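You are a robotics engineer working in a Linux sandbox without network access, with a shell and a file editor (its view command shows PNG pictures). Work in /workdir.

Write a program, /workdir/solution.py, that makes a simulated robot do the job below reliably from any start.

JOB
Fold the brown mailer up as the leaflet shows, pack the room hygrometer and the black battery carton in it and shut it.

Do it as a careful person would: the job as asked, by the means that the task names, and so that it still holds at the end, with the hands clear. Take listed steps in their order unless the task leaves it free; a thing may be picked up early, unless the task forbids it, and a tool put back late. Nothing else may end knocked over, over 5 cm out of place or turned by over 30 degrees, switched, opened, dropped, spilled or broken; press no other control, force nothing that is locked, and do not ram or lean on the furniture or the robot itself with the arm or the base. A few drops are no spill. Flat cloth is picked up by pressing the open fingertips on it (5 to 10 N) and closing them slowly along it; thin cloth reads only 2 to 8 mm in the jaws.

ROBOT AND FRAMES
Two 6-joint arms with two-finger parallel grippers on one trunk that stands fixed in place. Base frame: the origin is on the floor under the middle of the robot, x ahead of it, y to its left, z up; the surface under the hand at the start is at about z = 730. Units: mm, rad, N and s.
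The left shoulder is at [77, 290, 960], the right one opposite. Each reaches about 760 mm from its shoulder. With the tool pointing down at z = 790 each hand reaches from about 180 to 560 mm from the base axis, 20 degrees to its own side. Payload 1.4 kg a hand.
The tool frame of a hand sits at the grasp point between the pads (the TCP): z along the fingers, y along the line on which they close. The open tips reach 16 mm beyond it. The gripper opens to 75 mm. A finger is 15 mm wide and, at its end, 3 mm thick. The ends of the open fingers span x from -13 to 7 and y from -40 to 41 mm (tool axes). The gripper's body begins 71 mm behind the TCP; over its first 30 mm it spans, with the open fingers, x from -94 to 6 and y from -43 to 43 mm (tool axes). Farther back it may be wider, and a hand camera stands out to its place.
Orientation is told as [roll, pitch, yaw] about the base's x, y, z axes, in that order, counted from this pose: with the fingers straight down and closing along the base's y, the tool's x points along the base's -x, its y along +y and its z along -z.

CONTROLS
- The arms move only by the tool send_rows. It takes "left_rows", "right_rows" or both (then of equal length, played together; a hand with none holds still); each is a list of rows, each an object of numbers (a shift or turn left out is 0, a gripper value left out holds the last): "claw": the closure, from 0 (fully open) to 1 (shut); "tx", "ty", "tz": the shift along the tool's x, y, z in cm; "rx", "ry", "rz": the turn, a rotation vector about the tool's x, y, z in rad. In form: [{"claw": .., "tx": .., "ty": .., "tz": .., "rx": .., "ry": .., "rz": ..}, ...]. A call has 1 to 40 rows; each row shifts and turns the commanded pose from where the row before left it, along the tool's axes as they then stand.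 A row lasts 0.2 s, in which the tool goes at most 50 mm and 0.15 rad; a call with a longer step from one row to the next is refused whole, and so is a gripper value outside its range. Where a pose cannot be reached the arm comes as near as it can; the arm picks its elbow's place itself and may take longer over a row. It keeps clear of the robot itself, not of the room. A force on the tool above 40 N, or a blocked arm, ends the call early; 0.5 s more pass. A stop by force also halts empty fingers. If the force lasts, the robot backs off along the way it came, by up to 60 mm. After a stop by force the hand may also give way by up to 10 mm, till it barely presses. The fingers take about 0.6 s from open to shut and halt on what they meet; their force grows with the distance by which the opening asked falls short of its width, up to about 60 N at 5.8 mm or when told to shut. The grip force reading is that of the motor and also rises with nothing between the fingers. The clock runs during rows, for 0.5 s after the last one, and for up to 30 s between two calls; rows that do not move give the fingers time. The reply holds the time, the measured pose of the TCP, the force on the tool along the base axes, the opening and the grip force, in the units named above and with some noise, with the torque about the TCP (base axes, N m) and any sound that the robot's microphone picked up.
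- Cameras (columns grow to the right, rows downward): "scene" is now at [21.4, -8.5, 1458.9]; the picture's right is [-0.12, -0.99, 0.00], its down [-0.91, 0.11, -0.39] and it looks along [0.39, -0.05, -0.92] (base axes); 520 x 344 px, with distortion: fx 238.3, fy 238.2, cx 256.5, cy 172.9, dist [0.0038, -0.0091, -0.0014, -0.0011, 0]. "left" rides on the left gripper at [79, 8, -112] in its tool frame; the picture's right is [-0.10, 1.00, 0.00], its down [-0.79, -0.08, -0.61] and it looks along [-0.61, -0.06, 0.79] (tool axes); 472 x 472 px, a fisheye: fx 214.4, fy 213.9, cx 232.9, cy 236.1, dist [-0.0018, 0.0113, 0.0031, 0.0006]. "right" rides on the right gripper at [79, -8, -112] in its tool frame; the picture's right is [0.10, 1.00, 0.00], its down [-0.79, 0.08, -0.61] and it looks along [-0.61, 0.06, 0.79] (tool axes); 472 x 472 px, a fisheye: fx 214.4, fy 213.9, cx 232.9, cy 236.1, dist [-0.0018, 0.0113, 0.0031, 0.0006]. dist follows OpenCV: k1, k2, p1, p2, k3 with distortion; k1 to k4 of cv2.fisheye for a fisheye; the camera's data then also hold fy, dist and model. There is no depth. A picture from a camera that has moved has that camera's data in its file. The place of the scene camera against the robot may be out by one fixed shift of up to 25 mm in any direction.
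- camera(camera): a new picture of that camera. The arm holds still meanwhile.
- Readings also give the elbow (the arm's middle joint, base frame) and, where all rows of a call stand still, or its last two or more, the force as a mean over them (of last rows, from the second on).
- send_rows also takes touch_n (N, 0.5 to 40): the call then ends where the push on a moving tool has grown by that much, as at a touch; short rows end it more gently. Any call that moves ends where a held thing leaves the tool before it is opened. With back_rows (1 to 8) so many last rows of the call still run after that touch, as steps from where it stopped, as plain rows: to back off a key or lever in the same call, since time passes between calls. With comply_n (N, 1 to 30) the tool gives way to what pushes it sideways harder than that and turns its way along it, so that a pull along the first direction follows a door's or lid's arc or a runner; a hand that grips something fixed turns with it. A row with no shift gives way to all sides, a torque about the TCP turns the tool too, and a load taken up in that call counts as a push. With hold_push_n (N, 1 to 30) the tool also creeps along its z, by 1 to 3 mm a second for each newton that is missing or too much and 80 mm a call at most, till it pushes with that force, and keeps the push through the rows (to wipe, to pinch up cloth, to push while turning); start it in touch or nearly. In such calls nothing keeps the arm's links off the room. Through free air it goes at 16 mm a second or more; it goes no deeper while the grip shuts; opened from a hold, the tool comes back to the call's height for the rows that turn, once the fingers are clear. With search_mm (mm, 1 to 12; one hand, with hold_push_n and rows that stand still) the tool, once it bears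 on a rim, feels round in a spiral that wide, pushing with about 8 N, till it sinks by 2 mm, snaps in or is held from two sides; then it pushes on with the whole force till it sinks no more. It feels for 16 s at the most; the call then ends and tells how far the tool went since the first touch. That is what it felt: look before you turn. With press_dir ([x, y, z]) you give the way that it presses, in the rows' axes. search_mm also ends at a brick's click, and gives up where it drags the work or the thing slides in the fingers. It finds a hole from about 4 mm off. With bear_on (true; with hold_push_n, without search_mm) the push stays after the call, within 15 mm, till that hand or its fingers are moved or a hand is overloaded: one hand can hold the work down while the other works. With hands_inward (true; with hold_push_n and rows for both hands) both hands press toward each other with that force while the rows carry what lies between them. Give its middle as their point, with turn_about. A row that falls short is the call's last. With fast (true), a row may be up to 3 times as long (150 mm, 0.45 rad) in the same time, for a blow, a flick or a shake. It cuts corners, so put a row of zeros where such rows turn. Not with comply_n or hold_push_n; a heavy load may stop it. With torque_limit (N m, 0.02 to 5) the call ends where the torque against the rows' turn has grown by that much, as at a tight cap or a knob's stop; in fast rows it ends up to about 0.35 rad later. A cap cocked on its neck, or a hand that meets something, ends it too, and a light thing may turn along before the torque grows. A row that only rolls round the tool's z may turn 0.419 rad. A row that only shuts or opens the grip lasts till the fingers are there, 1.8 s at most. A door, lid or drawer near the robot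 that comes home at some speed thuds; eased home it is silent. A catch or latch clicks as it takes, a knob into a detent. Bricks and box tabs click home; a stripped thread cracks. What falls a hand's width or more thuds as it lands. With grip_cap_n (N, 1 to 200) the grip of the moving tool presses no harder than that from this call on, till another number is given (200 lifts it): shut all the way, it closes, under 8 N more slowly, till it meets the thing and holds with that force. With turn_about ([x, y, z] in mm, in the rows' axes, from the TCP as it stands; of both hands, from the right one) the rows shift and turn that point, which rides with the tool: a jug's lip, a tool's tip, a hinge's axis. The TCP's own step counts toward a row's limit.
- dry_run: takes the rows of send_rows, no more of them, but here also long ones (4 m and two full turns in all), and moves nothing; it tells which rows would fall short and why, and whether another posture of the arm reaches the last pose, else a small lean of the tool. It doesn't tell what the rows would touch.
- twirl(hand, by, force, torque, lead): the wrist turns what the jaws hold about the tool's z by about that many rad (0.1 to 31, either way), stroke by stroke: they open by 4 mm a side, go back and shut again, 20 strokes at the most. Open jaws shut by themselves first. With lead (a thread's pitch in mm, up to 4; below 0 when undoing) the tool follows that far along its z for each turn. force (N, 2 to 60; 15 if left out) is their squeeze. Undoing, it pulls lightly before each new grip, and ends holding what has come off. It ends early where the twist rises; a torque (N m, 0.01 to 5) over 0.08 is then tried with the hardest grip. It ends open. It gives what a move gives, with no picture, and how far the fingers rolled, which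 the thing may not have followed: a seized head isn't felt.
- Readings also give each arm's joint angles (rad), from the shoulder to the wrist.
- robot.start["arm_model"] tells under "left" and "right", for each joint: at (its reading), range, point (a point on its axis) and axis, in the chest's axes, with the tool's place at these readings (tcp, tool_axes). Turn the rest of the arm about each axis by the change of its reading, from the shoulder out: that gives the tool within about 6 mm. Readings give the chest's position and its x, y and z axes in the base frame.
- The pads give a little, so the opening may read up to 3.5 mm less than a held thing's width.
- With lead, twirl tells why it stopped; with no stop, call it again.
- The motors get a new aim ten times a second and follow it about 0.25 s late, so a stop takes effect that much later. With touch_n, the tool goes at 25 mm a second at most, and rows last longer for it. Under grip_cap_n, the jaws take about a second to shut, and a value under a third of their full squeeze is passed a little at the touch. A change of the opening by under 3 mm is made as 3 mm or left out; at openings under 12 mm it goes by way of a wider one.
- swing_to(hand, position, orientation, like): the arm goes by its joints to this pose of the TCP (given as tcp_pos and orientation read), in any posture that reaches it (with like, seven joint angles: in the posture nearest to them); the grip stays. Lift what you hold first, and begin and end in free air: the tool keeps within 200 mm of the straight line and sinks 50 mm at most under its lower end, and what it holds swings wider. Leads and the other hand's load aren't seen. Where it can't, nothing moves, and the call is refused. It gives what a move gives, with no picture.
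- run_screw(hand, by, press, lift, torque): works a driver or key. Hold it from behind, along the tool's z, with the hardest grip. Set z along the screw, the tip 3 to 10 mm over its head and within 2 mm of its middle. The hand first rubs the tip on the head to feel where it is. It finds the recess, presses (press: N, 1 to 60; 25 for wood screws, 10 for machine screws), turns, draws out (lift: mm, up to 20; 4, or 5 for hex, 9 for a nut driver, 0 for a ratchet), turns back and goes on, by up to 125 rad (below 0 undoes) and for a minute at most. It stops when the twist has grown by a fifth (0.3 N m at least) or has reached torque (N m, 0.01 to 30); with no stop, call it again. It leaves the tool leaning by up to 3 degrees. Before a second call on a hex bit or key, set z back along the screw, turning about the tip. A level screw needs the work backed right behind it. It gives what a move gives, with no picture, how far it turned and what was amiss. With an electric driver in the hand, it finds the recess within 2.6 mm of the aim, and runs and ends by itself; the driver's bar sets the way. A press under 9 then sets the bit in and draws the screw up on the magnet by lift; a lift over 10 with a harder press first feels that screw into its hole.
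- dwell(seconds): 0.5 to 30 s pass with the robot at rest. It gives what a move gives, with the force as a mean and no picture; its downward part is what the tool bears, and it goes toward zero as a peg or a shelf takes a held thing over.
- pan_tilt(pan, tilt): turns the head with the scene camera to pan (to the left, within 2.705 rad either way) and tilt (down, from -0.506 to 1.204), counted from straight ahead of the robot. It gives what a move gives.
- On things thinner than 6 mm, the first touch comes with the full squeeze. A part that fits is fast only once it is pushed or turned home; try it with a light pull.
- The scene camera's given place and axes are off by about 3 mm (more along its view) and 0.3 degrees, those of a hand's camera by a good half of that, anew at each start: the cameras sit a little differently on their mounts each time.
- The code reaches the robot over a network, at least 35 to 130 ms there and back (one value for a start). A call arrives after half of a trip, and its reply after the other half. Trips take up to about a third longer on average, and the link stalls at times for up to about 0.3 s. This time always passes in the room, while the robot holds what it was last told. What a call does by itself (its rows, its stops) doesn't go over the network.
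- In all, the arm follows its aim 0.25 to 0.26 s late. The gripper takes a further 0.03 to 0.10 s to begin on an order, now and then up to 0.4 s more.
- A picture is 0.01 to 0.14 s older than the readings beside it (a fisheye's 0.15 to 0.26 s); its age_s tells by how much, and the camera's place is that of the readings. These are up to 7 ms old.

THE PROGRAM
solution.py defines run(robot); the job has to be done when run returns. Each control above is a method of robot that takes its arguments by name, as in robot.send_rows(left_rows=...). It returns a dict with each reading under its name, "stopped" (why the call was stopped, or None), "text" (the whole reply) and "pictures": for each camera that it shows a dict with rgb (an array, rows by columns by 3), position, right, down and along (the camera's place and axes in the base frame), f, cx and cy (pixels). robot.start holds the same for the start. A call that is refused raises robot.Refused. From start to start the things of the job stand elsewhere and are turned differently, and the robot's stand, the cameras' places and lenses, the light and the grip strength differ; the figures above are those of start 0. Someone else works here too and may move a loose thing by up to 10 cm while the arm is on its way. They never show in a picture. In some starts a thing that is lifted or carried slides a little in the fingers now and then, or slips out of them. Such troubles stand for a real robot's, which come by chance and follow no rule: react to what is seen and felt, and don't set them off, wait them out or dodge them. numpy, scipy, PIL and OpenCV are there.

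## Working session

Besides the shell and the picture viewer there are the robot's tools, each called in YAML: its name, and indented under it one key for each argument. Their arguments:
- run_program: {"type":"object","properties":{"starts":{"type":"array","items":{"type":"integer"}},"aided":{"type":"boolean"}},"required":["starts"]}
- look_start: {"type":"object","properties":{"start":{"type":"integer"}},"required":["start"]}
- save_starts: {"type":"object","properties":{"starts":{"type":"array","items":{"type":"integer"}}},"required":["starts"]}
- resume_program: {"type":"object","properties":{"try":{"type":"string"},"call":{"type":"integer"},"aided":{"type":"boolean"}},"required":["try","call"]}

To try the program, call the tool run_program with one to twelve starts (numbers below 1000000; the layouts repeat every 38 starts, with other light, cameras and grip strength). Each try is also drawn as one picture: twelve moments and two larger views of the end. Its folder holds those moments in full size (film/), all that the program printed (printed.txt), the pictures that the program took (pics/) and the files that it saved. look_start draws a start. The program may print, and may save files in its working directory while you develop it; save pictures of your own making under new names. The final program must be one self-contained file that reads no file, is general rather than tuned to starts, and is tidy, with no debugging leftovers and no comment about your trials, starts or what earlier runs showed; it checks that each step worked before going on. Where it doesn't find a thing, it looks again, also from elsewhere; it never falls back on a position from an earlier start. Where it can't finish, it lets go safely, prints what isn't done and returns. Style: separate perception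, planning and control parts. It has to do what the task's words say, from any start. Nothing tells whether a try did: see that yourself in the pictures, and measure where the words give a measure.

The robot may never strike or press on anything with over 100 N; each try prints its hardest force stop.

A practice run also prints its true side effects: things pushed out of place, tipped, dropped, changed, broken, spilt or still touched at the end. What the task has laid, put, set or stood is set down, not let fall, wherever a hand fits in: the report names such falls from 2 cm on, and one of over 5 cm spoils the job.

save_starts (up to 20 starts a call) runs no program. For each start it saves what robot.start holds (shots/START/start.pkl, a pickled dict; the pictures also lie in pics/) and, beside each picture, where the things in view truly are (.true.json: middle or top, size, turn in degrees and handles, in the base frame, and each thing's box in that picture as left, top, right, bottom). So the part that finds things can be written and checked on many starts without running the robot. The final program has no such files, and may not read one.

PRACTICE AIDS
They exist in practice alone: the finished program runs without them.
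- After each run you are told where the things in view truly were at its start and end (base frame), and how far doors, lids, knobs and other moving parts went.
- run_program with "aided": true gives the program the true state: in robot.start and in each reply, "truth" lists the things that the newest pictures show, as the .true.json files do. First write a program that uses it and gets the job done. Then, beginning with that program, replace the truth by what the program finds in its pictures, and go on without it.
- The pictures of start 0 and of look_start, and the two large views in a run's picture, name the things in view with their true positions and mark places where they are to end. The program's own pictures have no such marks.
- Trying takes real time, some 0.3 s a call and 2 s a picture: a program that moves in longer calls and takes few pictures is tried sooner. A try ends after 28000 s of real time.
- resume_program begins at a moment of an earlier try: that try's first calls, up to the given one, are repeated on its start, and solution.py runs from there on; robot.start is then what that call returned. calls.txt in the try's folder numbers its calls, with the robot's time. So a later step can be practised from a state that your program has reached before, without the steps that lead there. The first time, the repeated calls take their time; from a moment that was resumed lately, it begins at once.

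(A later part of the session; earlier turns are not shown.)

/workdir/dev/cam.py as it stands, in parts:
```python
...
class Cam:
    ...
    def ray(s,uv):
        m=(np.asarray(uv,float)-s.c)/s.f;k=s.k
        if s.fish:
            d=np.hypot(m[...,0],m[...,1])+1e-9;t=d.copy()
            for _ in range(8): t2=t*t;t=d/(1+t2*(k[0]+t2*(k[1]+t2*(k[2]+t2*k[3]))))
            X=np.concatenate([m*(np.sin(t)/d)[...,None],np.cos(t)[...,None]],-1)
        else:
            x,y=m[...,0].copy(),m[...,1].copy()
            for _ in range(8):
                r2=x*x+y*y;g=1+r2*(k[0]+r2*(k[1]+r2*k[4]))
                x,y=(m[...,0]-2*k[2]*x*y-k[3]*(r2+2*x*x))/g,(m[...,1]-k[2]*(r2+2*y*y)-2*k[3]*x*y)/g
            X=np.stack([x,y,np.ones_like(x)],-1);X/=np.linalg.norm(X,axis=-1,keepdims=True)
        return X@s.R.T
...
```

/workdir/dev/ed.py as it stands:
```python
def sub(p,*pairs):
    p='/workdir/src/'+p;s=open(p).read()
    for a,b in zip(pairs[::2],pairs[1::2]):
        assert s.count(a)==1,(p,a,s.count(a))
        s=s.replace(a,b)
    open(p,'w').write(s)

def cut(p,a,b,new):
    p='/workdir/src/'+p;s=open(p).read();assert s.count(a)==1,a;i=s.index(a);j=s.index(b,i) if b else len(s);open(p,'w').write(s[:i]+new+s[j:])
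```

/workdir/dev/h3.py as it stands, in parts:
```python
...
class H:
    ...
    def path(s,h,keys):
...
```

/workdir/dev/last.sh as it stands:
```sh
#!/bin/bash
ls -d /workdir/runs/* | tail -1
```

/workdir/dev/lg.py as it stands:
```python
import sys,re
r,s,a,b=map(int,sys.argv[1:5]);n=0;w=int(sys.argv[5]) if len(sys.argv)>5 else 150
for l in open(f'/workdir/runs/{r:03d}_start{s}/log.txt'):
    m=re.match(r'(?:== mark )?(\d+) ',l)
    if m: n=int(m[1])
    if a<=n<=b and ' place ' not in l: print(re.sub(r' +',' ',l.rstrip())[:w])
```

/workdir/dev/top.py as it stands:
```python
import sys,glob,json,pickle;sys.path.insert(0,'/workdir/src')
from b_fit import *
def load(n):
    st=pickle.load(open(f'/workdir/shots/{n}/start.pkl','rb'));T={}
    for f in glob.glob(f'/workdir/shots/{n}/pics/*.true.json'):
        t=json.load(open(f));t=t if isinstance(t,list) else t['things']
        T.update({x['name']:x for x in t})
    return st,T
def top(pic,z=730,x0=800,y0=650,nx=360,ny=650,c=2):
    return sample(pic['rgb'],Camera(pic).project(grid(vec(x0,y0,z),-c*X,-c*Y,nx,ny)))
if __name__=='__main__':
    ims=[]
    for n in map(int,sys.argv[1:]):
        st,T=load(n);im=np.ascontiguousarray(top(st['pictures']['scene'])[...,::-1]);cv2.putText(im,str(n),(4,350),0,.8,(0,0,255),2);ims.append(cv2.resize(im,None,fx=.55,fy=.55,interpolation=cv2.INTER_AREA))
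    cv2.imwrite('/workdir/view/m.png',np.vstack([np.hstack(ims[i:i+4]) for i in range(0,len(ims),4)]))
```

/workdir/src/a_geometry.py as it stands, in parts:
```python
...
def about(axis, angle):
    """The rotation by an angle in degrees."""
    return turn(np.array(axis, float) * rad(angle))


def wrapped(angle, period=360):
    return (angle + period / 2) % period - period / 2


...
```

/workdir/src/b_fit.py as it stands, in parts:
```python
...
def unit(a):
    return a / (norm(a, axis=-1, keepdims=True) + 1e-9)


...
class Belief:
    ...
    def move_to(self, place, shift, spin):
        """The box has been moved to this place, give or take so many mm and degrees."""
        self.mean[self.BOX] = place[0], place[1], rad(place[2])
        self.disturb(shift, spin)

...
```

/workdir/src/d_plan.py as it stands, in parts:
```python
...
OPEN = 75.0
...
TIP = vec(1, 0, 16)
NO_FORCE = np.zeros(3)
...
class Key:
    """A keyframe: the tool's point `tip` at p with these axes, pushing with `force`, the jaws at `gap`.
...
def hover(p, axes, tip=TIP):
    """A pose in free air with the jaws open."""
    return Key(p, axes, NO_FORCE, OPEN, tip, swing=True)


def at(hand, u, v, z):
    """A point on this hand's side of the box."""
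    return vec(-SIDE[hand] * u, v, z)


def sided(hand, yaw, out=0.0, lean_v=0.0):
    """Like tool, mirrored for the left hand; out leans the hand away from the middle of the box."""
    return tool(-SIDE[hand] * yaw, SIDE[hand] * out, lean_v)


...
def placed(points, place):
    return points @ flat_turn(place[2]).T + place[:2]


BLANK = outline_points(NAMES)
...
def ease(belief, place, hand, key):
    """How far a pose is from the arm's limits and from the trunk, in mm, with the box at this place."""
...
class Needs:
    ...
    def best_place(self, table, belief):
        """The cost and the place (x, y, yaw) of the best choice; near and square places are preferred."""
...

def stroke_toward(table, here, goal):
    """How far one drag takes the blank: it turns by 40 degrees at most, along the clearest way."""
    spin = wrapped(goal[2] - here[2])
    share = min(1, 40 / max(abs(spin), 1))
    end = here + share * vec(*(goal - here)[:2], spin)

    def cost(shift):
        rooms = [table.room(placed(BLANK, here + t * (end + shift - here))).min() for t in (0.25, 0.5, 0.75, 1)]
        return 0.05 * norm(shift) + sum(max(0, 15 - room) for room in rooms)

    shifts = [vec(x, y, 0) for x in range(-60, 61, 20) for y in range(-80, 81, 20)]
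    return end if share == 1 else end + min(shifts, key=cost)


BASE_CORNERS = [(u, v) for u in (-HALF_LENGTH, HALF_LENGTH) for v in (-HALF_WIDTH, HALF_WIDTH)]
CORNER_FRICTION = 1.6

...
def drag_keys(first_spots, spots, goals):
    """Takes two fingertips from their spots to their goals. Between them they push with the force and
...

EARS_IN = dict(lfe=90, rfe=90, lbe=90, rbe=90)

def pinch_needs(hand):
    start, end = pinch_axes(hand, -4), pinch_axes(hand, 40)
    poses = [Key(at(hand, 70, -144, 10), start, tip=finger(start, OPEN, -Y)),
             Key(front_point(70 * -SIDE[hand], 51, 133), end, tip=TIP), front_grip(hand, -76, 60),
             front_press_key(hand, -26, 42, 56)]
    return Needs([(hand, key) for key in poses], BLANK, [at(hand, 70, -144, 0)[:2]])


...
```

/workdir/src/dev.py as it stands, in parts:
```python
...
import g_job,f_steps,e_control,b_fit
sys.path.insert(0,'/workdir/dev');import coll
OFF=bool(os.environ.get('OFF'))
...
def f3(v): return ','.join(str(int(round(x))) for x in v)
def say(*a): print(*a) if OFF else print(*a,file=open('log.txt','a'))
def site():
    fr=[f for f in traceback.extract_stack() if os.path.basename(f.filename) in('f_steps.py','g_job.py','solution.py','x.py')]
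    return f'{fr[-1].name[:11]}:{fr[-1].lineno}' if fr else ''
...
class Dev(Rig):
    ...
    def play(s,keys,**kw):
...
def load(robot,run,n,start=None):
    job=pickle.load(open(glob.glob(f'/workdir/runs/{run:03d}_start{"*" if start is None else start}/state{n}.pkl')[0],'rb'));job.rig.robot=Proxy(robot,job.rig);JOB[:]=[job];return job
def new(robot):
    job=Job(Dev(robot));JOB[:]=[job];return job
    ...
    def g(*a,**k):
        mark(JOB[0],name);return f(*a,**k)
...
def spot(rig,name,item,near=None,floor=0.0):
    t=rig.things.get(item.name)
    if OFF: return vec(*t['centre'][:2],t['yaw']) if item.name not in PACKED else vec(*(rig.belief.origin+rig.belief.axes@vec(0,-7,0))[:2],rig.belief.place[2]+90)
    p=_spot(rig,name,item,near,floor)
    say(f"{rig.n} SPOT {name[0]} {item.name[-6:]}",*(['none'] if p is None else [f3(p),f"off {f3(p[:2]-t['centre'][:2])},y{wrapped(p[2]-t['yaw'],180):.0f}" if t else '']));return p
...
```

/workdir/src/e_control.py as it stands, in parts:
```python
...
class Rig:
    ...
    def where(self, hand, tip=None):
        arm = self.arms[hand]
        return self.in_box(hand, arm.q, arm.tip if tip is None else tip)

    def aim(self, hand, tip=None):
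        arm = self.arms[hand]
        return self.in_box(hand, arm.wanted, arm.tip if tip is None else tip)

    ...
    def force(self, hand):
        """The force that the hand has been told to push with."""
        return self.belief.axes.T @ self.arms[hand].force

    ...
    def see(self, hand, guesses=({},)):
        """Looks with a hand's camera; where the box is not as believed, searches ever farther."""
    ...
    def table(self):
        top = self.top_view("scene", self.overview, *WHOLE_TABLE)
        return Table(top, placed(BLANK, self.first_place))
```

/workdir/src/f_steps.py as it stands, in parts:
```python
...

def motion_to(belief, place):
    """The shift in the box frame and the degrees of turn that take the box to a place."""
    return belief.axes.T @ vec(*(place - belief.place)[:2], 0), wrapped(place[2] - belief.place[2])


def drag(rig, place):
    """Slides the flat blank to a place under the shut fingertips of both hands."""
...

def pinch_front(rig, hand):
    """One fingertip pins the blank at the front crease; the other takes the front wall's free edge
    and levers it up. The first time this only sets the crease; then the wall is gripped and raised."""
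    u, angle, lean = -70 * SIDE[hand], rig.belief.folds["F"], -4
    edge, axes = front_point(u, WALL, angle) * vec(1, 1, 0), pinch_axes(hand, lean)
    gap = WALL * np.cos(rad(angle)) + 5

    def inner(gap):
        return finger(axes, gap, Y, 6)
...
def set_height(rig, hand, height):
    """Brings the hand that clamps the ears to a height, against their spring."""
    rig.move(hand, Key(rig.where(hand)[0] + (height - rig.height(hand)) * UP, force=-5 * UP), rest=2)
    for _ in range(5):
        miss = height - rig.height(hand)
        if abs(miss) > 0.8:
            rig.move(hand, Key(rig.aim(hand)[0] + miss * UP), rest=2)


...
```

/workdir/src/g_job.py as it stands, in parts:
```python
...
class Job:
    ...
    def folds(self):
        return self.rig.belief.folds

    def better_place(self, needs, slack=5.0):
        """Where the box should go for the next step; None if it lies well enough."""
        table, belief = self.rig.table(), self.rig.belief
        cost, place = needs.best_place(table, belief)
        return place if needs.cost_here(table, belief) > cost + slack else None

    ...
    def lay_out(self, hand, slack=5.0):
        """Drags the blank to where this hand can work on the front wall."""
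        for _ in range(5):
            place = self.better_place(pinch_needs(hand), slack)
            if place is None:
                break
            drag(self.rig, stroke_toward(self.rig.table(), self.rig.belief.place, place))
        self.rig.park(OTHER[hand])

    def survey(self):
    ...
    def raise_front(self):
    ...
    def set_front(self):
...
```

View /workdir/runs/090_start29/film.png

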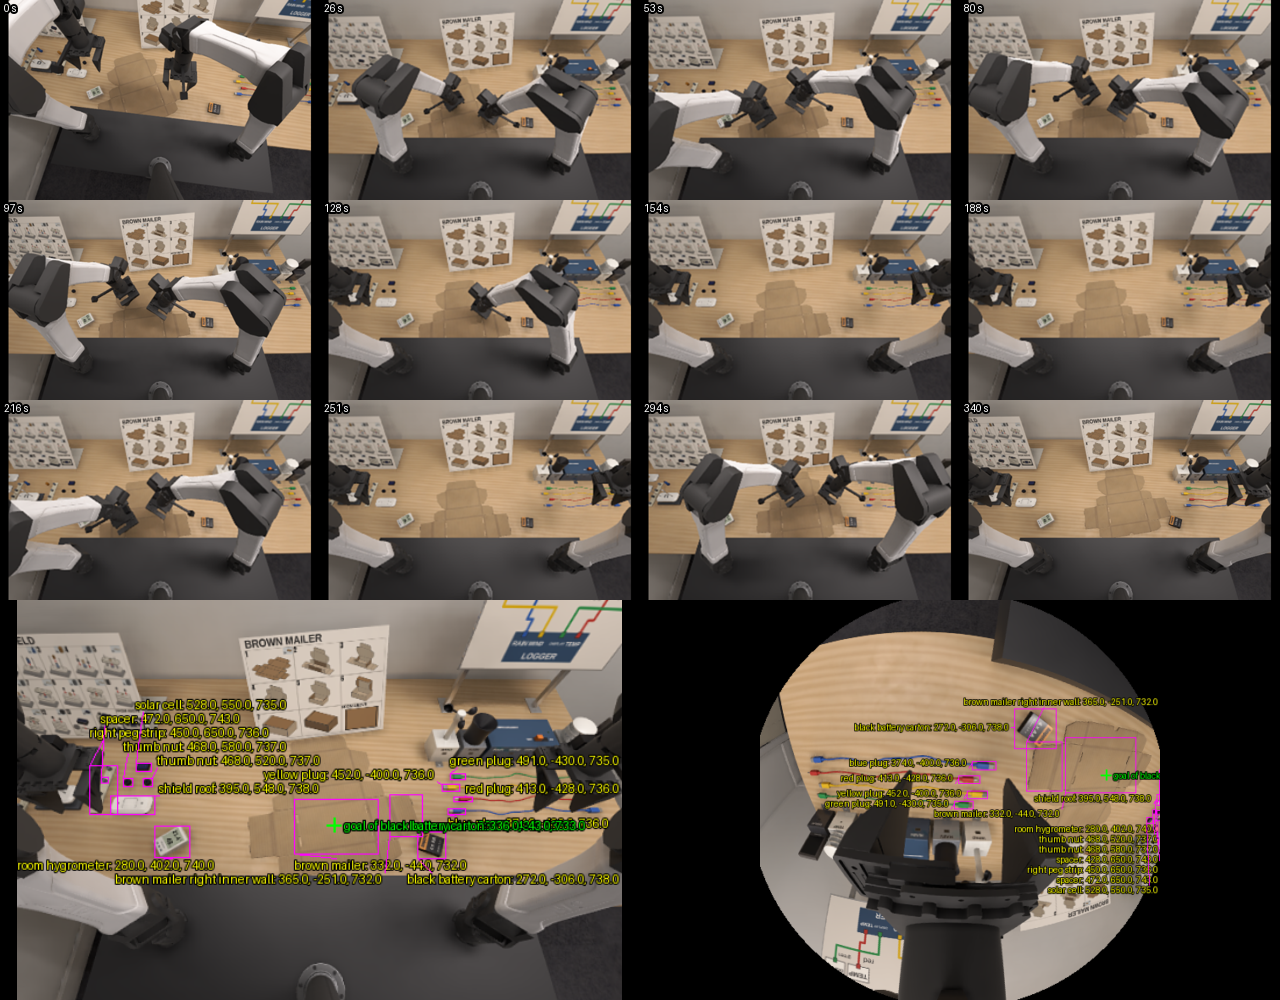

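```bash
cd /workdir; for s in 24 16 27; do echo "# $s"; grep 'drag:11[28]\|mark.*pinch' runs/090_start$s/log.txt | sed 's/ r-*[0-9]*,-*[0-9]*,-*[0-9]*//g; s/g0.[0-9]*//g' | cut -c1-130; done; echo; for s in 29 12 5 9; do echo "# old $s"; grep 'drag:' runs/078_start$s/log.txt | grep 'g0/' | head -12 | sed 's/ r-*[0-9]*,-*[0-9]*,-*[0-9]*//g; s/g0.[0-9]*//g' | cut -c1-130; done
```

```text
# 24
7 drag:112 l -114,11,4 e-3,-6,1 F1,-2,11  r 115,-3,1 e2,-4,-2 F1,0,6  box2,1,1,y-0   
8 drag:118 l -102,19,5 e1,0,1 F-2,-4,6  r 128,11,1 e2,-1,0 F0,-4,7  box11,7,1,y1   
15 drag:112 l -113,7,4 e-2,-4,1 F0,-1,8  r 113,-32,0 e3,-5,-3 F-1,1,5  box4,0,1,y-0   
16 drag:118 l -110,8,4 e-3,-2,0 F-2,-4,8  r 123,15,0 e0,2,0 F2,-5,5  box4,9,1,y4   
23 drag:112 l -113,10,4 e-2,-4,1 F-1,-1,11  r 110,-43,0 e3,-4,-3 F0,1,8  box4,0,1,y0   
24 drag:118 l -108,2,4 e-2,2,0 F-1,4,5  r 123,-3,0 e0,0,0 F0,-5,5  box6,5,1,y4   
== mark 28   pinch_front 379,21,-78 t43
== mark 41   pinch_front 383,22,-79 t66
62 drag:112 l -116,-4,4 e-3,-2,1 F-1,-1,10  r 103,-40,2 e-1,-5,-1 F-2,1,7  box3,2,1,y0   
63 drag:118 l -110,-22,4 e-2,2,0 F0,5,5  r 113,-17,2 e-1,1,1 F-1,-5,5  box7,1,1,y4   
70 drag:112 l -115,1,4 e-1,-2,1 F0,0,11  r 102,-40,1 e2,-5,-2 F0,0,7  box4,2,1,y-0   
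71 drag:118 l -113,-8,4 e0,1,0 F0,5,5  r 109,-24,1 e1,0,1 F0,-6,6  box4,2,1,y2   
78 drag:112 l -117,2,4 e-2,-3,2 F0,-1,8  r 102,-40,1 e3,-5,-2 F1,1,5  box3,2,1,y-0   
79 drag:118 l -116,-2,5 e-1,2,0 F-1,5,5  r 106,-21,1 e0,7,1 F-1,-4,4  box3,2,1,y1   
86 drag:112 l -117,2,4 e-2,-3,1 F1,-1,9  r 101,-40,1 e3,-5,-2 F0,0,6  box4,2,1,y0   
87 drag:118 l -115,-2,4 e0,1,0 F1,5,4  r 108,-24,1 e2,4,0 F0,-7,6  box4,2,1,y0   
94 drag:112 l -116,3,4 e-2,-3,2 F0,-1,9  r 101,-40,1 e3,-5,-2 F-1,0,7  box4,2,1,y0   
95 drag:118 l -115,0,5 e0,1,0 F1,5,5  r 107,-19,2 e2,9,1 F0,-4,4  box4,2,1,y0   
96 drag:118 l -115,1,5 e1,3,0 F2,2,2  r 102,-28,2 e-3,0,0 F-1,5,4  box3,0,1,y-1   
== mark 100   pinch_front 405,20,-75 t149
# 16
7 drag:112 l 28,-103,4 e3,0,1 F-1,1,7  r 37,125,4 e6,3,2 F1,2,9  box-4,3,2,y-0   
8 drag:118 l 113,-55,4 e-4,-1,0 F-4,-2,6  r -11,125,4 e12,0,0 F5,3,5  box8,6,2,y16   
9 drag:118 l 112,-55,4 e-2,-4,0 F1,-3,8  r -13,124,4 e7,2,0 F5,4,6  box7,4,2,y17   
10 drag:118 l 112,-54,4 e-2,-4,0 F-1,-4,7  r -13,123,4 e6,2,0 F6,5,7  box7,4,2,y17   
17 drag:112 l -1,-108,4 e4,-2,2 F-1,1,9  r 69,109,4 e5,2,1 F-1,1,9  box-3,3,2,y-0   
18 drag:118 l 84,-76,5 e-4,-1,0 F-4,-1,5  r 10,134,3 e9,-3,0 F5,2,6  box2,12,2,y13   
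19 drag:118 l 83,-75,5 e-3,-4,0 F0,-3,7  r 10,134,3 e7,0,0 F7,3,7  box2,12,2,y13   
20 drag:118 l 83,-75,4 e-3,-4,0 F-1,-4,7  r 10,134,3 e7,0,0 F5,3,7  box2,12,2,y13   
28 drag:112 l -27,-104,5 e5,-3,2 F1,0,10  r 90,90,3 e5,-1,1 F1,0,9  box-2,5,1,y-0   
29 drag:118 l 61,-93,5 e-4,2,0 F-6,0,5  r 43,122,3 e12,-6,0 F6,0,7  box1,8,2,y16   
30 drag:118 l 63,-92,5 e-2,-2,0 F-1,-2,6  r 39,121,4 e7,-1,1 F6,1,7  box0,7,2,y17   
31 drag:118 l 63,-91,5 e-2,-2,0 F-2,-3,7  r 38,121,3 e6,-1,0 F7,1,6  box-1,7,2,y17   
38 drag:112 l -63,-86,4 e3,-2,2 F-1,1,9  r 107,62,3 e4,-1,0 F-1,0,9  box-2,5,1,y-1   
39 drag:118 l 41,-96,4 e-1,0,0 F-4,2,4  r 80,121,3 e5,-6,-1 F6,-3,7  box20,10,1,y16   
47 drag:112 l -95,-57,4 e0,-3,1 F0,0,9  r 111,38,3 e3,-2,0 F1,0,9  box1,4,1,y-0   
48 drag:118 l -17,-108,3 e-2,2,0 F-3,3,4  r 83,92,3 e0,-3,0 F4,-2,6  box19,-5,1,y19   
== mark 52   pinch_front 369,24,-116 t77
== mark 66   pinch_front 376,21,-116 t102
# 27
7 drag:112 l -103,-47,3 e0,-4,0 F0,-1,10  r 112,34,3 e7,-5,0 F1,-1,9  box0,1,1,y0   
8 drag:118 l -61,-31,4 e0,0,1 F-4,-4,7  r 147,61,3 e-2,-1,1 F-4,0,5  box24,14,1,y2   
== mark 12   pinch_front 377,-23,-111 t23
== mark 25   pinch_front 382,-25,-111 t48
== mark 40   pinch_front 405,-30,-111 t74

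# old 29
7 drag:55 l -101,40,4 e-8,-9,1 F-2,-3,22  r 130,17,2 e1,-6,-1 F-1,0,9  box1,3,1,y-1   
8 drag:58 l -15,56,3 e-40,-15,1 F-8,-2,15  r 177,-94,3 e-3,-2,1 F-1,5,6  box49,-16,1,y-19   
16 drag:55 l -112,8,4 e-8,-7,1 F-2,-1,17  r 116,59,2 e1,-5,-1 F-2,0,10  box0,4,1,y0   
17 drag:58 l -113,81,3 e-12,-37,0 F-3,-7,13  r 99,17,4 e2,3,1 F0,4,5  box-14,23,1,y-21   
25 drag:55 l -113,-17,3 e-1,-10,0 F0,-1,15  r 98,81,2 e5,-4,-1 F1,1,9  box0,2,1,y0   
26 drag:58 l -127,13,3 e5,-34,0 F2,-8,12  r 95,57,4 e3,1,1 F0,4,8  box-9,8,1,y-9   
33 drag:55 l -112,-24,4 e2,-8,1 F0,-2,13  r 89,89,3 e5,-1,0 F0,-1,10  box0,3,1,y-0   
34 drag:58 l -124,-10,3 e7,-24,1 F3,-7,11  r 87,75,4 e2,1,1 F-2,4,7  box-6,2,1,y-4   
41 drag:55 l -109,-28,3 e6,-6,0 F-1,0,11  r 85,90,2 e6,-3,-1 F-1,0,10  box0,1,1,y0   
42 drag:58 l -116,-22,3 e11,-20,0 F4,-6,12  r 83,83,3 e2,0,1 F-2,5,8  box-3,2,1,y-2   
# old 12
7 drag:55 l -99,50,4 e-6,-2,1 F0,-1,12  r 128,11,5 e-1,-9,2 F0,-1,15  box0,0,1,y-0   
8 drag:58 l -149,216,3 e0,1,0 F-1,-5,6  r 22,54,7 e11,-4,4 F5,-2,12  box-73,75,1,y-19   
19 drag:55 l -103,52,2 e-3,-6,-1 F1,0,12  r 107,-46,8 e5,-9,5 F1,-1,15  box65,-1,1,y2   
20 drag:58 l -85,84,3 e3,6,0 F-4,-2,5  r 131,114,6 e1,-19,3 F2,-10,10  box78,63,2,y12   
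28 drag:55 l -108,30,4 e-4,-6,1 F-1,0,11  r 90,-80,1 e-2,-8,-2 F1,-1,10  box3,1,1,y-0   
29 drag:58 l -149,29,4 e3,0,1 F6,1,7  r 68,5,1 e-3,0,-2 F2,-4,5  box-26,25,1,y11   
36 drag:55 l -110,36,4 e-5,-4,1 F0,0,11  r 80,-91,1 e-1,-5,-2 F1,0,8  box3,2,1,y-0   
37 drag:58 l -124,34,4 e-1,-1,1 F4,1,6  r 85,-61,1 e1,-11,-2 F0,-6,7  box-5,11,1,y5   
44 drag:55 l -112,39,4 e-7,-5,1 F0,0,12  r 72,-95,1 e-2,-5,-2 F2,0,8  box3,1,1,y-0   
45 drag:58 l -114,37,4 e-1,-2,2 F3,2,9  r 79,-87,1 e-1,-13,-2 F-1,-8,7  box3,3,1,y1   
65 drag:55 l -113,39,3 e-7,-3,1 F0,0,14  r 69,-102,2 e-4,-10,-1 F0,-2,11  box2,2,1,y0 F=0  
66 drag:58 l -115,35,4 e-1,3,1 F2,5,8  r 75,-94,2 e-3,-12,0 F-3,-6,8  box3,4,1,y1   
# old 5
7 drag:55 l -112,-12,2 e-1,-5,-1 F1,1,9  r 115,-12,1 e3,-2,-1 F-1,2,10  box-3,1,1,y0   
8 drag:58 l -105,-26,3 e1,-1,0 F-1,5,6  r 120,2,2 e4,-3,-1 F2,-5,7  box0,0,1,y4   
# old 9
7 drag:55 l -123,10,3 e-4,-4,0 F-1,-2,9  r 92,-73,4 e1,-5,1 F0,0,10  box-2,2,1,y-0   
8 drag:58 l -113,32,3 e-8,-7,1 F-4,-5,8  r 85,-83,5 e3,2,2 F3,4,7  box3,6,1,y-6   
15 drag:55 l -119,7,2 e-4,-4,0 F1,-1,9  r 94,-73,3 e0,-6,1 F-1,0,13  box0,2,1,y-0   
16 drag:58 l -105,28,3 e-3,-1,0 F-4,-5,7  r 107,-55,4 e1,-2,1 F-2,-5,8  box11,18,1,y-0   
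```

```bash
cd /workdir; cat > solution.py <<'EOF'
import sys; sys.path.insert(0,'/workdir/src')
from dev import *
import d_plan
@guard
def run(robot):
    job=load(robot,90,12,27);rig=job.rig;b=rig.belief
    def yaw(): return rig.tb['yaw']
    sign=1
    for (half,N,out,lv,tyaw,gap) in [(112,5,14,8,60,0),(112,10,14,8,60,0),(112,8,0,0,90,0),(112,8,-8,0,90,0),(112,8,25,0,90,0),(112,8,0,15,90,0),(112,8,0,0,90,30),(205,5,14,8,60,0),(205,10,14,8,60,0),(205,8,0,0,90,0),(112,8,0,0,60,0),(112,5,14,8,60,0)]:
        b.mean[:3]=rig.tb['centre'][0],rig.tb['centre'][1],rad(yaw())
        spots={h:at(h,half,0,CARD) for h in SIDE}
        try:
            rig.play({h:[Key(spots[h]+30*UP,sided(h,tyaw,out,lv),NO_FORCE,gap,TIP,swing=True),Key(spots[h]+8*UP),Key(spots[h],rows=2),Key(force=-N*UP)] for h in SIDE})
            s=np.array([rig.where(h)[0] for h in SIDE]);y0=yaw();spin=20*(1 if y0<-100 else -1)
            d_plan.CORNER_FRICTION=0.6*(2*N+.8)/4*(112/half if half<150 else 1.6)
            keys=drag_keys(s,s,s@about(UP,spin).T)
            for h in keys:
                for k in keys[h]: k.force=k.force+(5-N)*UP
            rig.play(keys,rest=2)
            e=np.array([rig.where(h)[0] for h in SIDE]);got=wrapped(deg(np.arctan2(*(e[1]-e[0])[1::-1])-np.arctan2(*(s[1]-s[0])[1::-1])))
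            say('TEST',half,N,out,lv,tyaw,gap,f'fingers {got:.0f} box {yaw()-y0:.0f}')
            rig.play({h:[Key(rig.where(h)[0],force=-3*UP,rows=2),Key(rig.where(h)[0]+30*UP,force=NO_FORCE)] for h in SIDE})
        except Trouble as t: say('TEST',half,N,out,lv,tyaw,gap,str(t)[:60])
EOF
```

```text
(no output)
```

resume_program:
  try: "090_start27"
  call: 12
  aided: true

```text
start 27: the program ran to its end; ended at 84 s after 29 calls; force stops 0; side effects: none; picture: runs/091_start27/film.png
truly, at the start (base frame, mm): brown mailer middle [376.0, 4.0, 731.0], turned -113.0 degrees; room hygrometer middle [303.0, 449.0, 740.0], turned -52.0 degrees; brown mailer inside top [380.0, 3.0, 733.0], turned -113.0 degrees; black battery carton middle [409.0, -296.0, 738.0], turned 21.0 degrees; brown mailer right outer wall middle [321.0, -124.0, 731.0], turned to 0.0 degrees (shut 90.0, open 0.0); brown mailer right wall top middle [307.0, -156.0, 731.0], turned to 0.0 degrees (shut 90.0, open 0.0); brown mailer right front ear middle [234.0, -81.0, 731.0], turned to -0.0 degrees (shut 90.0, open 0.0); brown mailer right inner wall middle [293.0, -188.0, 731.0], turned to 0.0 degrees (shut 90.0, open 0.0); brown mailer right back ear middle [412.0, -158.0, 731.0], turned to 0.0 degrees (shut 90.0, open 0.0); brown mailer front wall middle [286.0, 43.0, 731.0], turned to 0.0 degrees (shut 90.0, open 0.0); brown mailer back wall middle [466.0, -34.0, 731.0], turned to -0.0 degrees (shut 90.0, open 0.0); brown mailer left front ear middle [340.0, 166.0, 731.0], turned to -0.0 degrees (shut 90.0, open 0.0); brown mailer right lid wing middle [509.0, -184.0, 731.0], turned to 0.0 degrees (shut 90.0, open 0.0); brown mailer left outer wall middle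 [431.0, 133.0, 731.0], turned to 0.0 degrees (shut 90.0, open 0.0); brown mailer lid middle [555.0, -72.0, 731.0], turned to 0.0 degrees (shut 90.0, open 0.0); brown mailer left wall top middle [445.0, 165.0, 731.0], turned to 0.0 degrees (shut 90.0, open 0.0)
truly, at the end (base frame, mm): brown mailer middle [362.0, -6.0, 732.0], turned -97.0 degrees; room hygrometer middle [303.0, 449.0, 740.0], turned -52.0 degrees; brown mailer inside top [366.0, -7.0, 733.0], turned -97.0 degrees; black battery carton middle [411.0, -301.0, 738.0], turned 18.0 degrees; brown mailer left front ear middle [282.0, 139.0, 732.0], turned to 0.0 degrees (shut 90.0, open 0.0); brown mailer right outer wall middle [346.0, -145.0, 731.0], turned to -0.0 degrees (shut 90.0, open 0.0); brown mailer right front ear middle [250.0, -129.0, 732.0], turned to 0.1 degrees (shut 90.0, open 0.0); brown mailer right wall top middle [342.0, -180.0, 732.0], turned to 0.0 degrees (shut 90.0, open 0.0); brown mailer left outer wall middle [379.0, 133.0, 731.0], turned to -0.0 degrees (shut 90.0, open 0.0); brown mailer left wall top middle [383.0, 167.0, 732.0], turned to 0.2 degrees (shut 90.0, open 0.0); brown mailer right inner wall middle [338.0, -214.0, 732.0], turned to 0.2 degrees (shut 90.0, open 0.0); brown mailer left inner wall middle [387.0, 202.0, 732.0], turned to 0.1 degrees (shut 90.0, open 0.0); brown mailer right back ear middle [442.0, -151.0, 732.0], turned to 0.0 degrees (shut 90.0, open 0.0); brown mailer front wall middle [265.0, 5.0, 732.0], turned to 0.0 degrees (shut 90.0, open 0.0); brown mailer left back ear middle [474.0, 116.0, 732.0], turned to 0.0 degrees (shut 90.0, open 0.0); brown mailer back wall middle [460.0, -18.0, 732.0], turned to -0.0 degrees (shut 90.0, open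 0.0)
truly, parts that move: brown mailer right outer wall turns from 90 (shut) to 0 (open) degrees: 0 at the start, 0 to 0 on the way, -0 at the end; brown mailer right wall top turns from 90 (shut) to 0 (open) degrees: 0 at the start, -0.2 to 0.1 on the way, 0 at the end; brown mailer right front ear turns from 90 (shut) to 0 (open) degrees: -0 at the start, -0 to 0.1 on the way, 0.1 at the end; brown mailer right inner wall turns from 90 (shut) to 0 (open) degrees: 0 at the start, 0 to 0.2 on the way, 0.2 at the end; brown mailer right back ear turns from 90 (shut) to 0 (open) degrees: 0 at the start, 0 to 0 on the way, 0 at the end; brown mailer front wall turns from 90 (shut) to 0 (open) degrees: 0 at the start, 0 to 0.1 on the way, 0 at the end; brown mailer back wall turns from 90 (shut) to 0 (open) degrees: -0 at the start, -0 to -0 on the way, -0 at the end; brown mailer left front ear turns from 90 (shut) to 0 (open) degrees: -0 at the start, -0 to -0 on the way, 0 at the end
```

```bash
cd /workdir; grep 'TEST\|EXC' $(sh dev/last.sh)/log.txt
```

```text
TEST 112 5 14 8 60 0 fingers 19 box 7
TEST 112 10 14 8 60 0 fingers 19 box 9
TEST 112 8 0 0 90 0 a pose was out of reach
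TEST 112 8 -8 0 90 0 stopped in row 1 (left hand): the arm was blocked (arm near 
TEST 112 8 25 0 90 0 fingers -20 box -11
TEST 112 8 0 15 90 0 a pose was out of reach
TEST 112 8 0 0 90 30 a pose was out of reach
TEST 205 5 14 8 60 0 fingers 6 box 2
TEST 205 10 14 8 60 0 fingers 7 box 1
TEST 205 8 0 0 90 0 fingers 8 box 0
TEST 112 8 0 0 60 0 fingers 11 box 7
TEST 112 5 14 8 60 0 fingers -2 box 0
```

```bash
cd /workdir; cat > /tmp/e3.py <<'EOF'
import sys; sys.path.insert(0,'/workdir/dev')
from ed import sub, cut
cut('d_plan.py','CORNER_FRICTION = 1.6','EARS_IN = dict(','')
sub('d_plan.py','''BASE_CORNERS = [''','''class Nook:
    """A corner in the flat blank's rim: a fingertip's spot on the table, the way in, and the degrees
    by which a push may stray from that way."""

    def __init__(self, u, v, way, stray):
        self.spot, self.way, self.stray = vec(u, v, 0), unit(vec(*way, 0)), stray

    def miss(self, other):
        return max(0, deg(np.arccos(self.way @ unit(other.spot - self.spot))) - self.stray + 10)


NOOKS = [Nook(0, -128, (0, 1), 45)] + [nook for s in (-1, 1) for nook in (
    Nook(176 * s, -72, (-s, 1), 45), Nook(176 * s, 72, (-s, -1), 45), Nook(128 * s, 137, (-s, -0.35), 70),
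    Nook(101 * s, 258, (-s, -0.7), 35))]


def drag_grips(belief, table, end):
    """For each hand a nook and its axes, so that the two can take the blank between them to the end place."""
    places = belief.place, end
    square = about(UP, -90 - places[0][2] - wrapped(end[2] - places[0][2]) / 2)

    def option(hand, nook):
        spots = np.array([placed(nook.spot[:2] - 10 * nook.way[:2], place) for place in places])
        axes = square @ sided(hand, 60, 14, np.interp(spots[:, 0].mean(), (250, 550), (0, 22)))
        least = min(ease(belief, place, hand, Key(nook.spot + z * UP, axes, tip=TIP)) for place in places for z in (0, 70))
        return min(least, table.room(spots).min(), spots[:, 0].min() - table.edge, 30), nook, axes, spots

    def merit(left, right):
        apart = (left[3] - right[3])[:, 1].min() - 190
        return min(left[0], right[0], apart / 2) - 0.5 * max(left[1].miss(right[1]), right[1].miss(left[1]))

    nooks = [nook for nook in NOOKS if nook.spot[1] > 0 or belief.folds["F"] < 5]
    lefts, rights = ([option(hand, nook) for nook in nooks] for hand in SIDE)
    pair = max(((left, right) for left in lefts for right in rights if left[1] is not right[1]), key=lambda pair: merit(*pair))
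    return merit(*pair), {hand: choice[1:3] for hand, choice in zip(SIDE, pair)}


def slide_keys(belief, place, p, axes, push=NO_FORCE, friction=0.0):
    """Takes a hand along with the box to a place, keeping up its push and overcoming its friction."""
    shift, spin = belief.axes.T @ vec(*(place - belief.place)[:2], 0), wrapped(place[2] - belief.place[2])
    shares = np.linspace(0, 1, int(max(norm(shift) / 10, abs(spin) / 3)) + 2)
    turns = [about(UP, spin * share) for share in shares]
    path = [rotation @ p + shift * share for rotation, share in zip(turns, shares)]
    return [Key(b, rotation @ axes, rotation @ push + friction * unit(b - a), rows=1)
            for rotation, a, b in zip(turns[1:], path, path[1:])]


BASE_CORNERS = [''')
cut('f_steps.py','def motion_to(','def pinch_front','''def drag(rig, grips, place):
    """Slides the flat blank to a place, between two fingertips that stand on the table at its rim."""
    belief, down = rig.belief, -8 * UP
    nooks = {hand: nook for hand, (nook, _) in grips.items()}
    starts = {hand: nook.spot - 18 * nook.way for hand, nook in nooks.items()}
    squeeze = {hand: 3.5 * unit(nooks[OTHER[hand]].spot - nook.spot) for hand, nook in nooks.items()}
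    before = belief.place
    rig.play({hand: [hover(starts[hand] + 70 * UP, axes)] for hand, (_, axes) in grips.items()})
    for hand in SIDE:
        rig.see(hand)
    if norm(belief.place - before) > 25:
        return
    rig.play({hand: [Key(start + 12 * UP, gap=0), Key(start, rows=2), Key(force=down),
                     Key(nooks[hand].spot, force=down + 5 * nooks[hand].way + squeeze[hand] / 2, rows=5)]
              for hand, start in starts.items()}, rest=2)
    rig.play({hand: slide_keys(belief, place, rig.where(hand)[0] * vec(1, 1, 0), axes, down + squeeze[hand], 5)
              for hand, (_, axes) in grips.items()}, rest=2)
    belief.move_to(place, 10, 4)
    ends = {hand: rig.where(hand)[0] * vec(1, 1, 0) - 7 * nook.way for hand, nook in nooks.items()}
    rig.play({hand: [Key(end, force=-2 * UP, rows=3), Key(end + 70 * UP, force=NO_FORCE), Key(gap=OPEN, rows=2)]
              for hand, end in ends.items()})
    for hand in SIDE:
        rig.see(hand)


def carry(rig, hands, place):
    """Slides the box that these hands hold to a place."""
    rig.play({hand: [Key(force=NO_FORCE, rows=2), *slide_keys(rig.belief, place, *rig.aim(hand)),
                     Key(force=rig.force(hand), rows=2)] for hand in hands}, rest=2)
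    rig.belief.move_to(place, 6, 3)
    rig.see(hands[0])


''')
cut('d_plan.py','def stroke_toward(','class Nook','''def stroke_toward(table, here, goal, most):
    """How far one drag takes the blank: it turns by so many degrees at most, along the clearest way."""
    spin = wrapped(goal[2] - here[2])
    share = min(1, most / max(abs(spin), 1))
    end = here + share * vec(*(goal - here)[:2], spin)

    def cost(shift):
        rooms = [table.room(placed(BLANK, here + t * (end + shift - here))).min() for t in (0.25, 0.5, 0.75, 1)]
        return 0.05 * norm(shift) + sum(max(0, 15 - room) for room in rooms)

    shifts = [vec(x, y, 0) for x in range(-60, 61, 20) for y in range(-80, 81, 20)]
    return end if share == 1 else end + min(shifts, key=cost)


''')
sub('d_plan.py','''def slide_keys(''','''def next_drag(belief, table, goal):
    """The grips and the end place of the next drag toward a goal: a long one if the hands are at ease in it."""
    ends = [stroke_toward(table, belief.place, goal, most) for most in (45, 30, 15)]
    choices = [(*drag_grips(belief, table, end), end) for end in ends]
    return max(choices, key=lambda choice: min(choice[0], 12))[1:]


def slide_keys(''')
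sub('g_job.py','drag(self.rig, stroke_toward(self.rig.table(), self.rig.belief.place, place))','drag(self.rig, *next_drag(self.rig.belief, self.rig.table(), place))',
 '''        for _ in range(5):
            place = self.better_place(pinch_needs''','''        for _ in range(8):
            place = self.better_place(pinch_needs''')
EOF
python3 /tmp/e3.py; cat > dev/t40.py <<'EOF'
import os,sys;os.environ['OFF']='1';sys.path.insert(0,'/workdir/src')
from dev import *
import d_plan
from top import load as shot
class Fake:
    Refused=KeyError
    def __init__(s,n):
        s.start,T=shot(n);s.start['truth']=list(T.values());s.real=False
        for f in sorted(glob.glob("/workdir/runs/*_start*/pic003s.pkl")):
            if int(f.split('_start')[1].split('/')[0])%38==n: s.start['pictures']['scene']=pickle.load(open(f,'rb'))['pic'];s.real=True
    def pan_tilt(s,**k): return {}
for n in map(int,sys.argv[1:]):
    r=Fake(n);job=new(r);job.survey();b=job.rig.belief;table=job.rig.table()
    costs={h:pinch_needs(h).best_place(table,b) for h in SIDE};h=min(costs,key=lambda h:costs[h][0]);goal=costs[h][1]
    o=f'{n}{"*" if r.real else ""} e{table.edge:.0f} {f3(b.place)} -> {h[0]} {f3(goal)} c{costs[h][0]:.0f}:'
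    for i in range(8):
        if norm(b.place-goal)<1: break
        grips,end=next_drag(b,table,goal);m=drag_grips(b,table,end)[0]
        room=min(table.room(placed(BLANK,b.place+t*(end-b.place))).min() for t in (.25,.5,.75,1))
        o+=f' [m{m:.0f} r{room:.0f} '+' '.join(f3(g[0].spot[:2]) for g in grips.values())+']';b.move_to(end,1,1)
    print(o)
EOF
python3 dev/t40.py $(seq 0 37) | grep -v place
```

```text
0 e185 339,-16,-112 -> r 340,-60,-85 c18: [m30 r-4 -128,137 128,137]
1 e124 306,-10,-52 -> l 330,140,-110 c82: [m6 r-58 -176,72 176,-72] [m24 r-16 -128,137 128,137] [m26 r-16 -128,137 128,137] [m5 r-28 -128,137 176,72]
2* e208 386,-88,-110 -> r 380,-80,-95 c1: [m30 r20 -176,-72 176,72]
3 e224 384,139,-97 -> l 390,140,-80 c2: [m30 r-8 -176,-72 176,72]
4 e184 387,26,-123 -> r 350,0,-90 c5: [m25 r-16 -176,72 176,72]
5* e208 383,107,-93 -> l 380,100,-85 c1: [m30 r38 -176,-72 176,72]
6 e224 414,13,-60 -> l 400,40,-80 c2: [m30 r-4 -176,72 176,-72]
7 e200 352,66,-104 -> l 360,140,-90 c96: [m14 r-76 -128,137 176,-72]
8 e184 367,66,-108 -> l 350,100,-95 c2: [m30 r4 -176,-72 176,72]
9* e256 417,10,-63 -> l 430,0,-70 c3: [m30 r32 -176,72 176,-72]
10 e192 380,104,-97 -> l 350,140,-90 c72: [m25 r-37 -176,-72 176,-72]
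11 e204 341,68,-78 -> l 330,140,-110 c113: [m-8 r-46 -128,137 128,137]
12* e121 281,-85,-64 -> r 320,-120,-65 c13: [m30 r14 -101,258 128,137]
13 e212 353,7,-78 -> l 340,120,-110 c84: [m9 r-29 -176,72 176,72] [m25 r-20 -176,72 176,72] [m13 r-26 -176,-72 176,72]
14 e246 406,105,-116 -> r 420,80,-115 c3: [m30 r60 -176,-72 176,72]
15 e203 338,69,-101 -> l 360,100,-95 c42: [m28 r-16 -176,-72 176,72]
16* e193 425,52,-199 -> r 390,20,-100 c6: [m28 r24 0,-128 -128,137] [m30 r35 -176,-72 128,137] [m30 r24 -176,-72 176,72]
17 e200 390,-73,-78 -> r 370,-80,-105 c55: [m30 r-48 -176,-72 128,137] [m26 r-16 -176,-72 176,72]
18 e200 357,118,-110 -> l 360,140,-90 c49: [m12 r-36 -176,-72 128,137]
19 e252 435,-72,-106 -> r 420,-140,-135 c126: [m20 r-74 0,-128 176,72]
20 e268 414,-91,-73 -> r 440,-100,-110 c4: [m20 r23 -176,72 176,-72]
21 e118 281,-18,-118 -> l 330,-40,-95 c83: [m22 r-36 -176,-72 128,137]
22 e188 399,198,-60 -> l 390,40,-60 c10: [m25 r-52 -176,-72 176,-72]
23 e191 355,-6,-119 -> l 350,20,-95 c16: [m30 r-21 -176,-72 176,72]
24* e208 359,28,-87 -> l 370,20,-85 c1: [m30 r48 -176,-72 176,72]
25 e156 310,91,-112 -> l 350,140,-80 c75: [m9 r-70 -176,72 176,72] [m23 r-12 -128,137 128,137] [m19 r-21 -128,137 176,-72]
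26 e158 314,4,-67 -> l 330,60,-105 c103: [m12 r-49 -128,137 128,137] [m26 r-17 -128,137 128,137] [m-1 r-37 -176,72 176,72]
27* e184 376,4,-113 -> r 380,-20,-115 c3: [m30 r8 -176,-72 176,72]
28 e151 311,97,-64 -> l 340,140,-85 c29: [m30 r-12 -176,72 176,-72]
29* e113 273,132,-64 -> l 310,120,-120 c20: [m13 r14 -128,137 128,137] [m30 r24 -128,137 101,258]
30 e223 407,-16,-51 -> r 360,-140,-80 c33: [m20 r-76 -176,72 176,-72]
31 e117 296,30,-127 -> l 330,80,-100 c73: [m19 r-51 -176,72 128,137] [m17 r-20 -176,72 176,72]
32 e256 403,-67,-103 -> r 430,-60,-110 c3: [m30 r32 -176,-72 176,72]
33* e192 316,45,-85 -> l 360,100,-90 c2: [m30 r20 -176,72 176,-72]
34 e196 369,-147,-55 -> l 350,80,-95 c137: [m12 r-56 -128,137 176,-72] [m30 r-55 -128,137 176,-72]
35 e261 422,-53,-117 -> r 440,-60,-110 c8: [m30 r8 -176,-72 128,137]
36 e253 454,24,-136 -> r 440,20,-115 c4: [m30 r34 -176,-72 176,72]
37 e192 362,122,-57 -> l 360,120,-85 c10: [m30 r-24 -128,137 176,-72]
```

```bash
cd /workdir; cat > solution.py <<'EOF'
import sys; sys.path.insert(0,'/workdir/src')
from dev import *
@guard
def run(robot):
    job=load(robot,90,3,29);rig=job.rig
    job.raise_front();job.set_front()
EOF
python3 dev/lg.py 90 24 28 62 150
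```

```text
28 lay_out:39 r 468,-208,239 e-1,0,0 F0,1,-2 g75 box3,0,2,y0
== mark 28 pinch_front 379,21,-78 t43
29 pinch_front:150 l -72,-146,30 e-2,-2,0 F2,1,-2 g75 box3,0,2,y0
30 LOOK l q0.44 c2 n94 tip -76,-147,29 box3,1,2,y0
31 pinch_front:151 l -72,-138,10 e-2,-1,-2 F-1,-2,0 g68 box3,1,2,y0
32 pinch_front:152 l -75,-130,-2 e-5,-9,-2 F0,-1,28 g68 box3,2,2,y0
33 pinch_front:156 l -75,-130,-2 e-5,-9,-2 F0,-3,26 g68 box3,2,2,y0
34 pinch_front:156 l -74,-130,-2 e-4,-9,-2 F-2,-8,26 g68 box3,2,2,y0
35 pinch_front:157 l -75,-129,-2 e-5,-8,-2 F-2,-8,26 g66/5 box3,1,2,y0
36 pinch_front:160 l -75,-63,0 e-5,-10,-3 F-1,-5,28 g66/6 box3,1,2,y0 F=3
37 pinch_front:161 l -74,-63,1 e-4,-10,-3 F-2,-6,27 g66/15 box3,1,2,y0 F=11
38 pinch_front:162 l -74,-61,-2 e-4,-7,-5 F-1,-2,16 g49 box3,2,2,y0
39 pinch_front:164 l -70,-53,48 e0,0,-1 F2,2,-2 g75 box3,6,2,y-1
40 LOOK l q0.48 c1 n105 s23,22,21 tip -69,-59,48 box3,1,2,y-0 F~12(11)
41 lay_out:39 r 469,-209,241 e-1,0,1 F1,0,0 g75 box3,1,2,y-0
== mark 41 pinch_front 383,22,-79 t66
42 pinch_front:150 l -73,-144,29 e-3,-2,-2 F3,2,-1 g75 box3,1,2,y-0
43 LOOK l q0.45 c4 n95 tip -76,-145,28 box2,0,2,y-0
44 pinch_front:151 l -69,-135,12 e1,1,0 F-1,0,1 g67 box2,0,2,y-0
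45 pinch_front:152 l -76,-125,-2 e-6,-5,-2 F-1,0,26 g67 box2,3,2,y-0
46 pinch_front:156 l -76,-124,-2 e-6,-5,-2 F1,0,22 g67 box2,3,2,y-0
47 pinch_front:156 l -76,-124,-2 e-6,-5,-2 F-3,-2,24 g67 box2,4,2,y-0
48 pinch_front:156 l -76,-124,-2 e-6,-5,-2 F-2,-3,25 g67 box2,4,2,y-0
49 pinch_front:156 l -76,-124,-2 e-6,-5,-2 F-2,-2,26 g67 box2,4,2,y-0
50 pinch_front:156 l -76,-124,-2 e-6,-5,-2 F-2,-5,24 g67 box2,4,2,y-0
51 pinch_front:157 l -76,-127,-2 e-6,-8,-2 F-2,-9,25 g61/8 box2,4,2,y-0
52 pinch_front:160 l -76,-64,-1 e-6,-9,-2 F-2,-5,27 g61/8 box2,4,2,y-0 F=14
53 pinch_front:161 l -75,-64,0 e-5,-9,-1 F-2,-4,26 g60/14 box2,4,2,y-0 F=22
54 pinch_front:162 l -75,-63,4 e-5,-7,3 F-1,-2,19 g58/12 box2,4,2,y-0 F=55
55 pinch_front:174 l -74,-66,8 e-4,-8,5 F0,-2,6 g56/8 box2,4,1,y-0
56 pinch_front:175 l -72,-22,13 e-2,8,-24 r3,0,-2 F-2,-5,1 g0/45 box4,26,2,y-2 F=30
57 pinch_front:176 l -68,-67,89 e2,-1,3 F-1,-1,-1 g75 box4,26,2,y-2
58 LOOK l q0.52 c3 n134 s5,36,41,25 tip -62,-92,90 box4,3,2,y0 F~30(30)
59 drag:105 l -114,-1,72 e-1,1,-1 F-2,-2,0 g75 r 102,-37,72 e-2,-2,0 F1,-1,2 g75 box4,3,2,y0
60 LOOK l q0.53 c1 n118 tip -115,-2,72 box3,2,2,y0
61 LOOK r q0.58 c2 n139 tip 99,-38,74 box3,2,2,y0
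62 drag:112 l -116,-4,4 e-3,-2,1 F-1,-1,10 g0/39 r 103,-40,2 e-1,-5,-1 F-2,1,7 g0/44 box3,2,1,y0
```

resume_program:
  try: "090_start29"
  call: 3
  aided: true

```text
start 29: the program ran to its end; ended at 165 s after 74 calls; force stops 0; side effects: none; picture: runs/092_start29/film.png
truly, at the start (base frame, mm): brown mailer middle [273.0, 132.0, 731.0], turned -64.0 degrees; room hygrometer middle [280.0, 402.0, 740.0], turned -145.0 degrees; brown mailer inside top [276.0, 134.0, 733.0], turned -64.0 degrees; black battery carton middle [270.0, -261.0, 738.0], turned -8.0 degrees; brown mailer right front ear middle [246.0, -32.0, 731.0], turned to -0.0 degrees (shut 90.0, open 0.0); brown mailer right outer wall middle [335.0, 7.0, 731.0], turned to 0.0 degrees (shut 90.0, open 0.0); brown mailer right wall top middle [351.0, -24.0, 731.0], turned to 0.0 degrees (shut 90.0, open 0.0); brown mailer right inner wall middle [366.0, -55.0, 731.0], turned to 0.0 degrees (shut 90.0, open 0.0); brown mailer front wall middle [185.0, 88.0, 731.0], turned to 0.0 degrees (shut 90.0, open 0.0); brown mailer left back ear middle [299.0, 296.0, 731.0], turned to 0.0 degrees (shut 90.0, open 0.0); brown mailer right back ear middle [419.0, 55.0, 731.0], turned to 0.0 degrees (shut 90.0, open 0.0); brown mailer left wall top middle [195.0, 289.0, 731.0], turned to 0.0 degrees (shut 90.0, open 0.0); brown mailer left outer wall middle [210.0, 257.0, 731.0], turned to 0.0 degrees (shut 90.0, open 0.0); brown mailer left lid wing middle [394.0, 327.0, 731.0], turned to 0.0 degrees (shut 90.0, open 0.0); brown mailer left inner wall middle [179.0, 319.0, 731.0], turned to 0.0 degrees (shut 90.0, open 0.0); brown mailer back wall middle [360.0, 176.0, 731.0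], turned to -0.0 degrees (shut 90.0, open 0.0)
truly, at the end (base frame, mm): brown mailer middle [268.0, 115.0, 732.0], turned -93.0 degrees; room hygrometer middle [280.0, 402.0, 740.0], turned -145.0 degrees; brown mailer inside top [272.0, 114.0, 733.0], turned -93.0 degrees; black battery carton middle [270.0, -261.0, 738.0], turned -8.0 degrees; brown mailer front wall middle [171.0, 120.0, 732.0], turned to 0.0 degrees (shut 90.0, open 0.0); brown mailer left outer wall middle [277.0, 254.0, 732.0], turned to -0.0 degrees (shut 90.0, open 0.0); brown mailer left front ear middle [180.0, 255.0, 732.0], turned to 0.0 degrees (shut 90.0, open 0.0); brown mailer left wall top middle [279.0, 289.0, 732.0], turned to 0.0 degrees (shut 90.0, open 0.0); brown mailer back wall middle [366.0, 109.0, 732.0], turned to -0.0 degrees (shut 90.0, open 0.0); brown mailer left back ear middle [373.0, 244.0, 732.0], turned to -0.0 degrees (shut 90.0, open 0.0); brown mailer left inner wall middle [281.0, 323.0, 732.0], turned to 0.0 degrees (shut 90.0, open 0.0); brown mailer right front ear middle [164.0, -14.0, 732.0], turned to 0.0 degrees (shut 90.0, open 0.0); brown mailer right outer wall middle [260.0, -25.0, 732.0], turned to -0.0 degrees (shut 90.0, open 0.0); brown mailer right back ear middle [357.0, -26.0, 732.0], turned to 0.0 degrees (shut 90.0, open 0.0); brown mailer right wall top middle [258.0, -60.0, 732.0], turned to -0.0 degrees (shut 90.0, open 0.0); brown mailer lid middle [463.0, 103.0, 732.0], turned to 0.0 degrees (shut 90.0, open 0.0)
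truly, parts that move: brown mailer right front ear turns from 90 (shut) to 0 (open) degrees: -0 at the start, -0 to -0 on the way, 0 at the end; brown mailer right outer wall turns from 90 (shut) to 0 (open) degrees: 0 at the start, 0 to 0 on the way, -0 at the end; brown mailer right wall top turns from 90 (shut) to 0 (open) degrees: 0 at the start, 0 to 0 on the way, -0 at the end; brown mailer right inner wall turns from 90 (shut) to 0 (open) degrees: 0 at the start, 0 to 0 on the way, 0 at the end; brown mailer front wall turns from 90 (shut) to 0 (open) degrees: 0 at the start, 0 to 0 on the way, 0 at the end; brown mailer left back ear turns from 90 (shut) to 0 (open) degrees: 0 at the start, 0 to 0 on the way, -0 at the end; brown mailer right back ear turns from 90 (shut) to 0 (open) degrees: 0 at the start, 0 to 0 on the way, 0 at the end; brown mailer left wall top turns from 90 (shut) to 0 (open) degrees: 0 at the start, 0 to 0 on the way, 0 at the end
```

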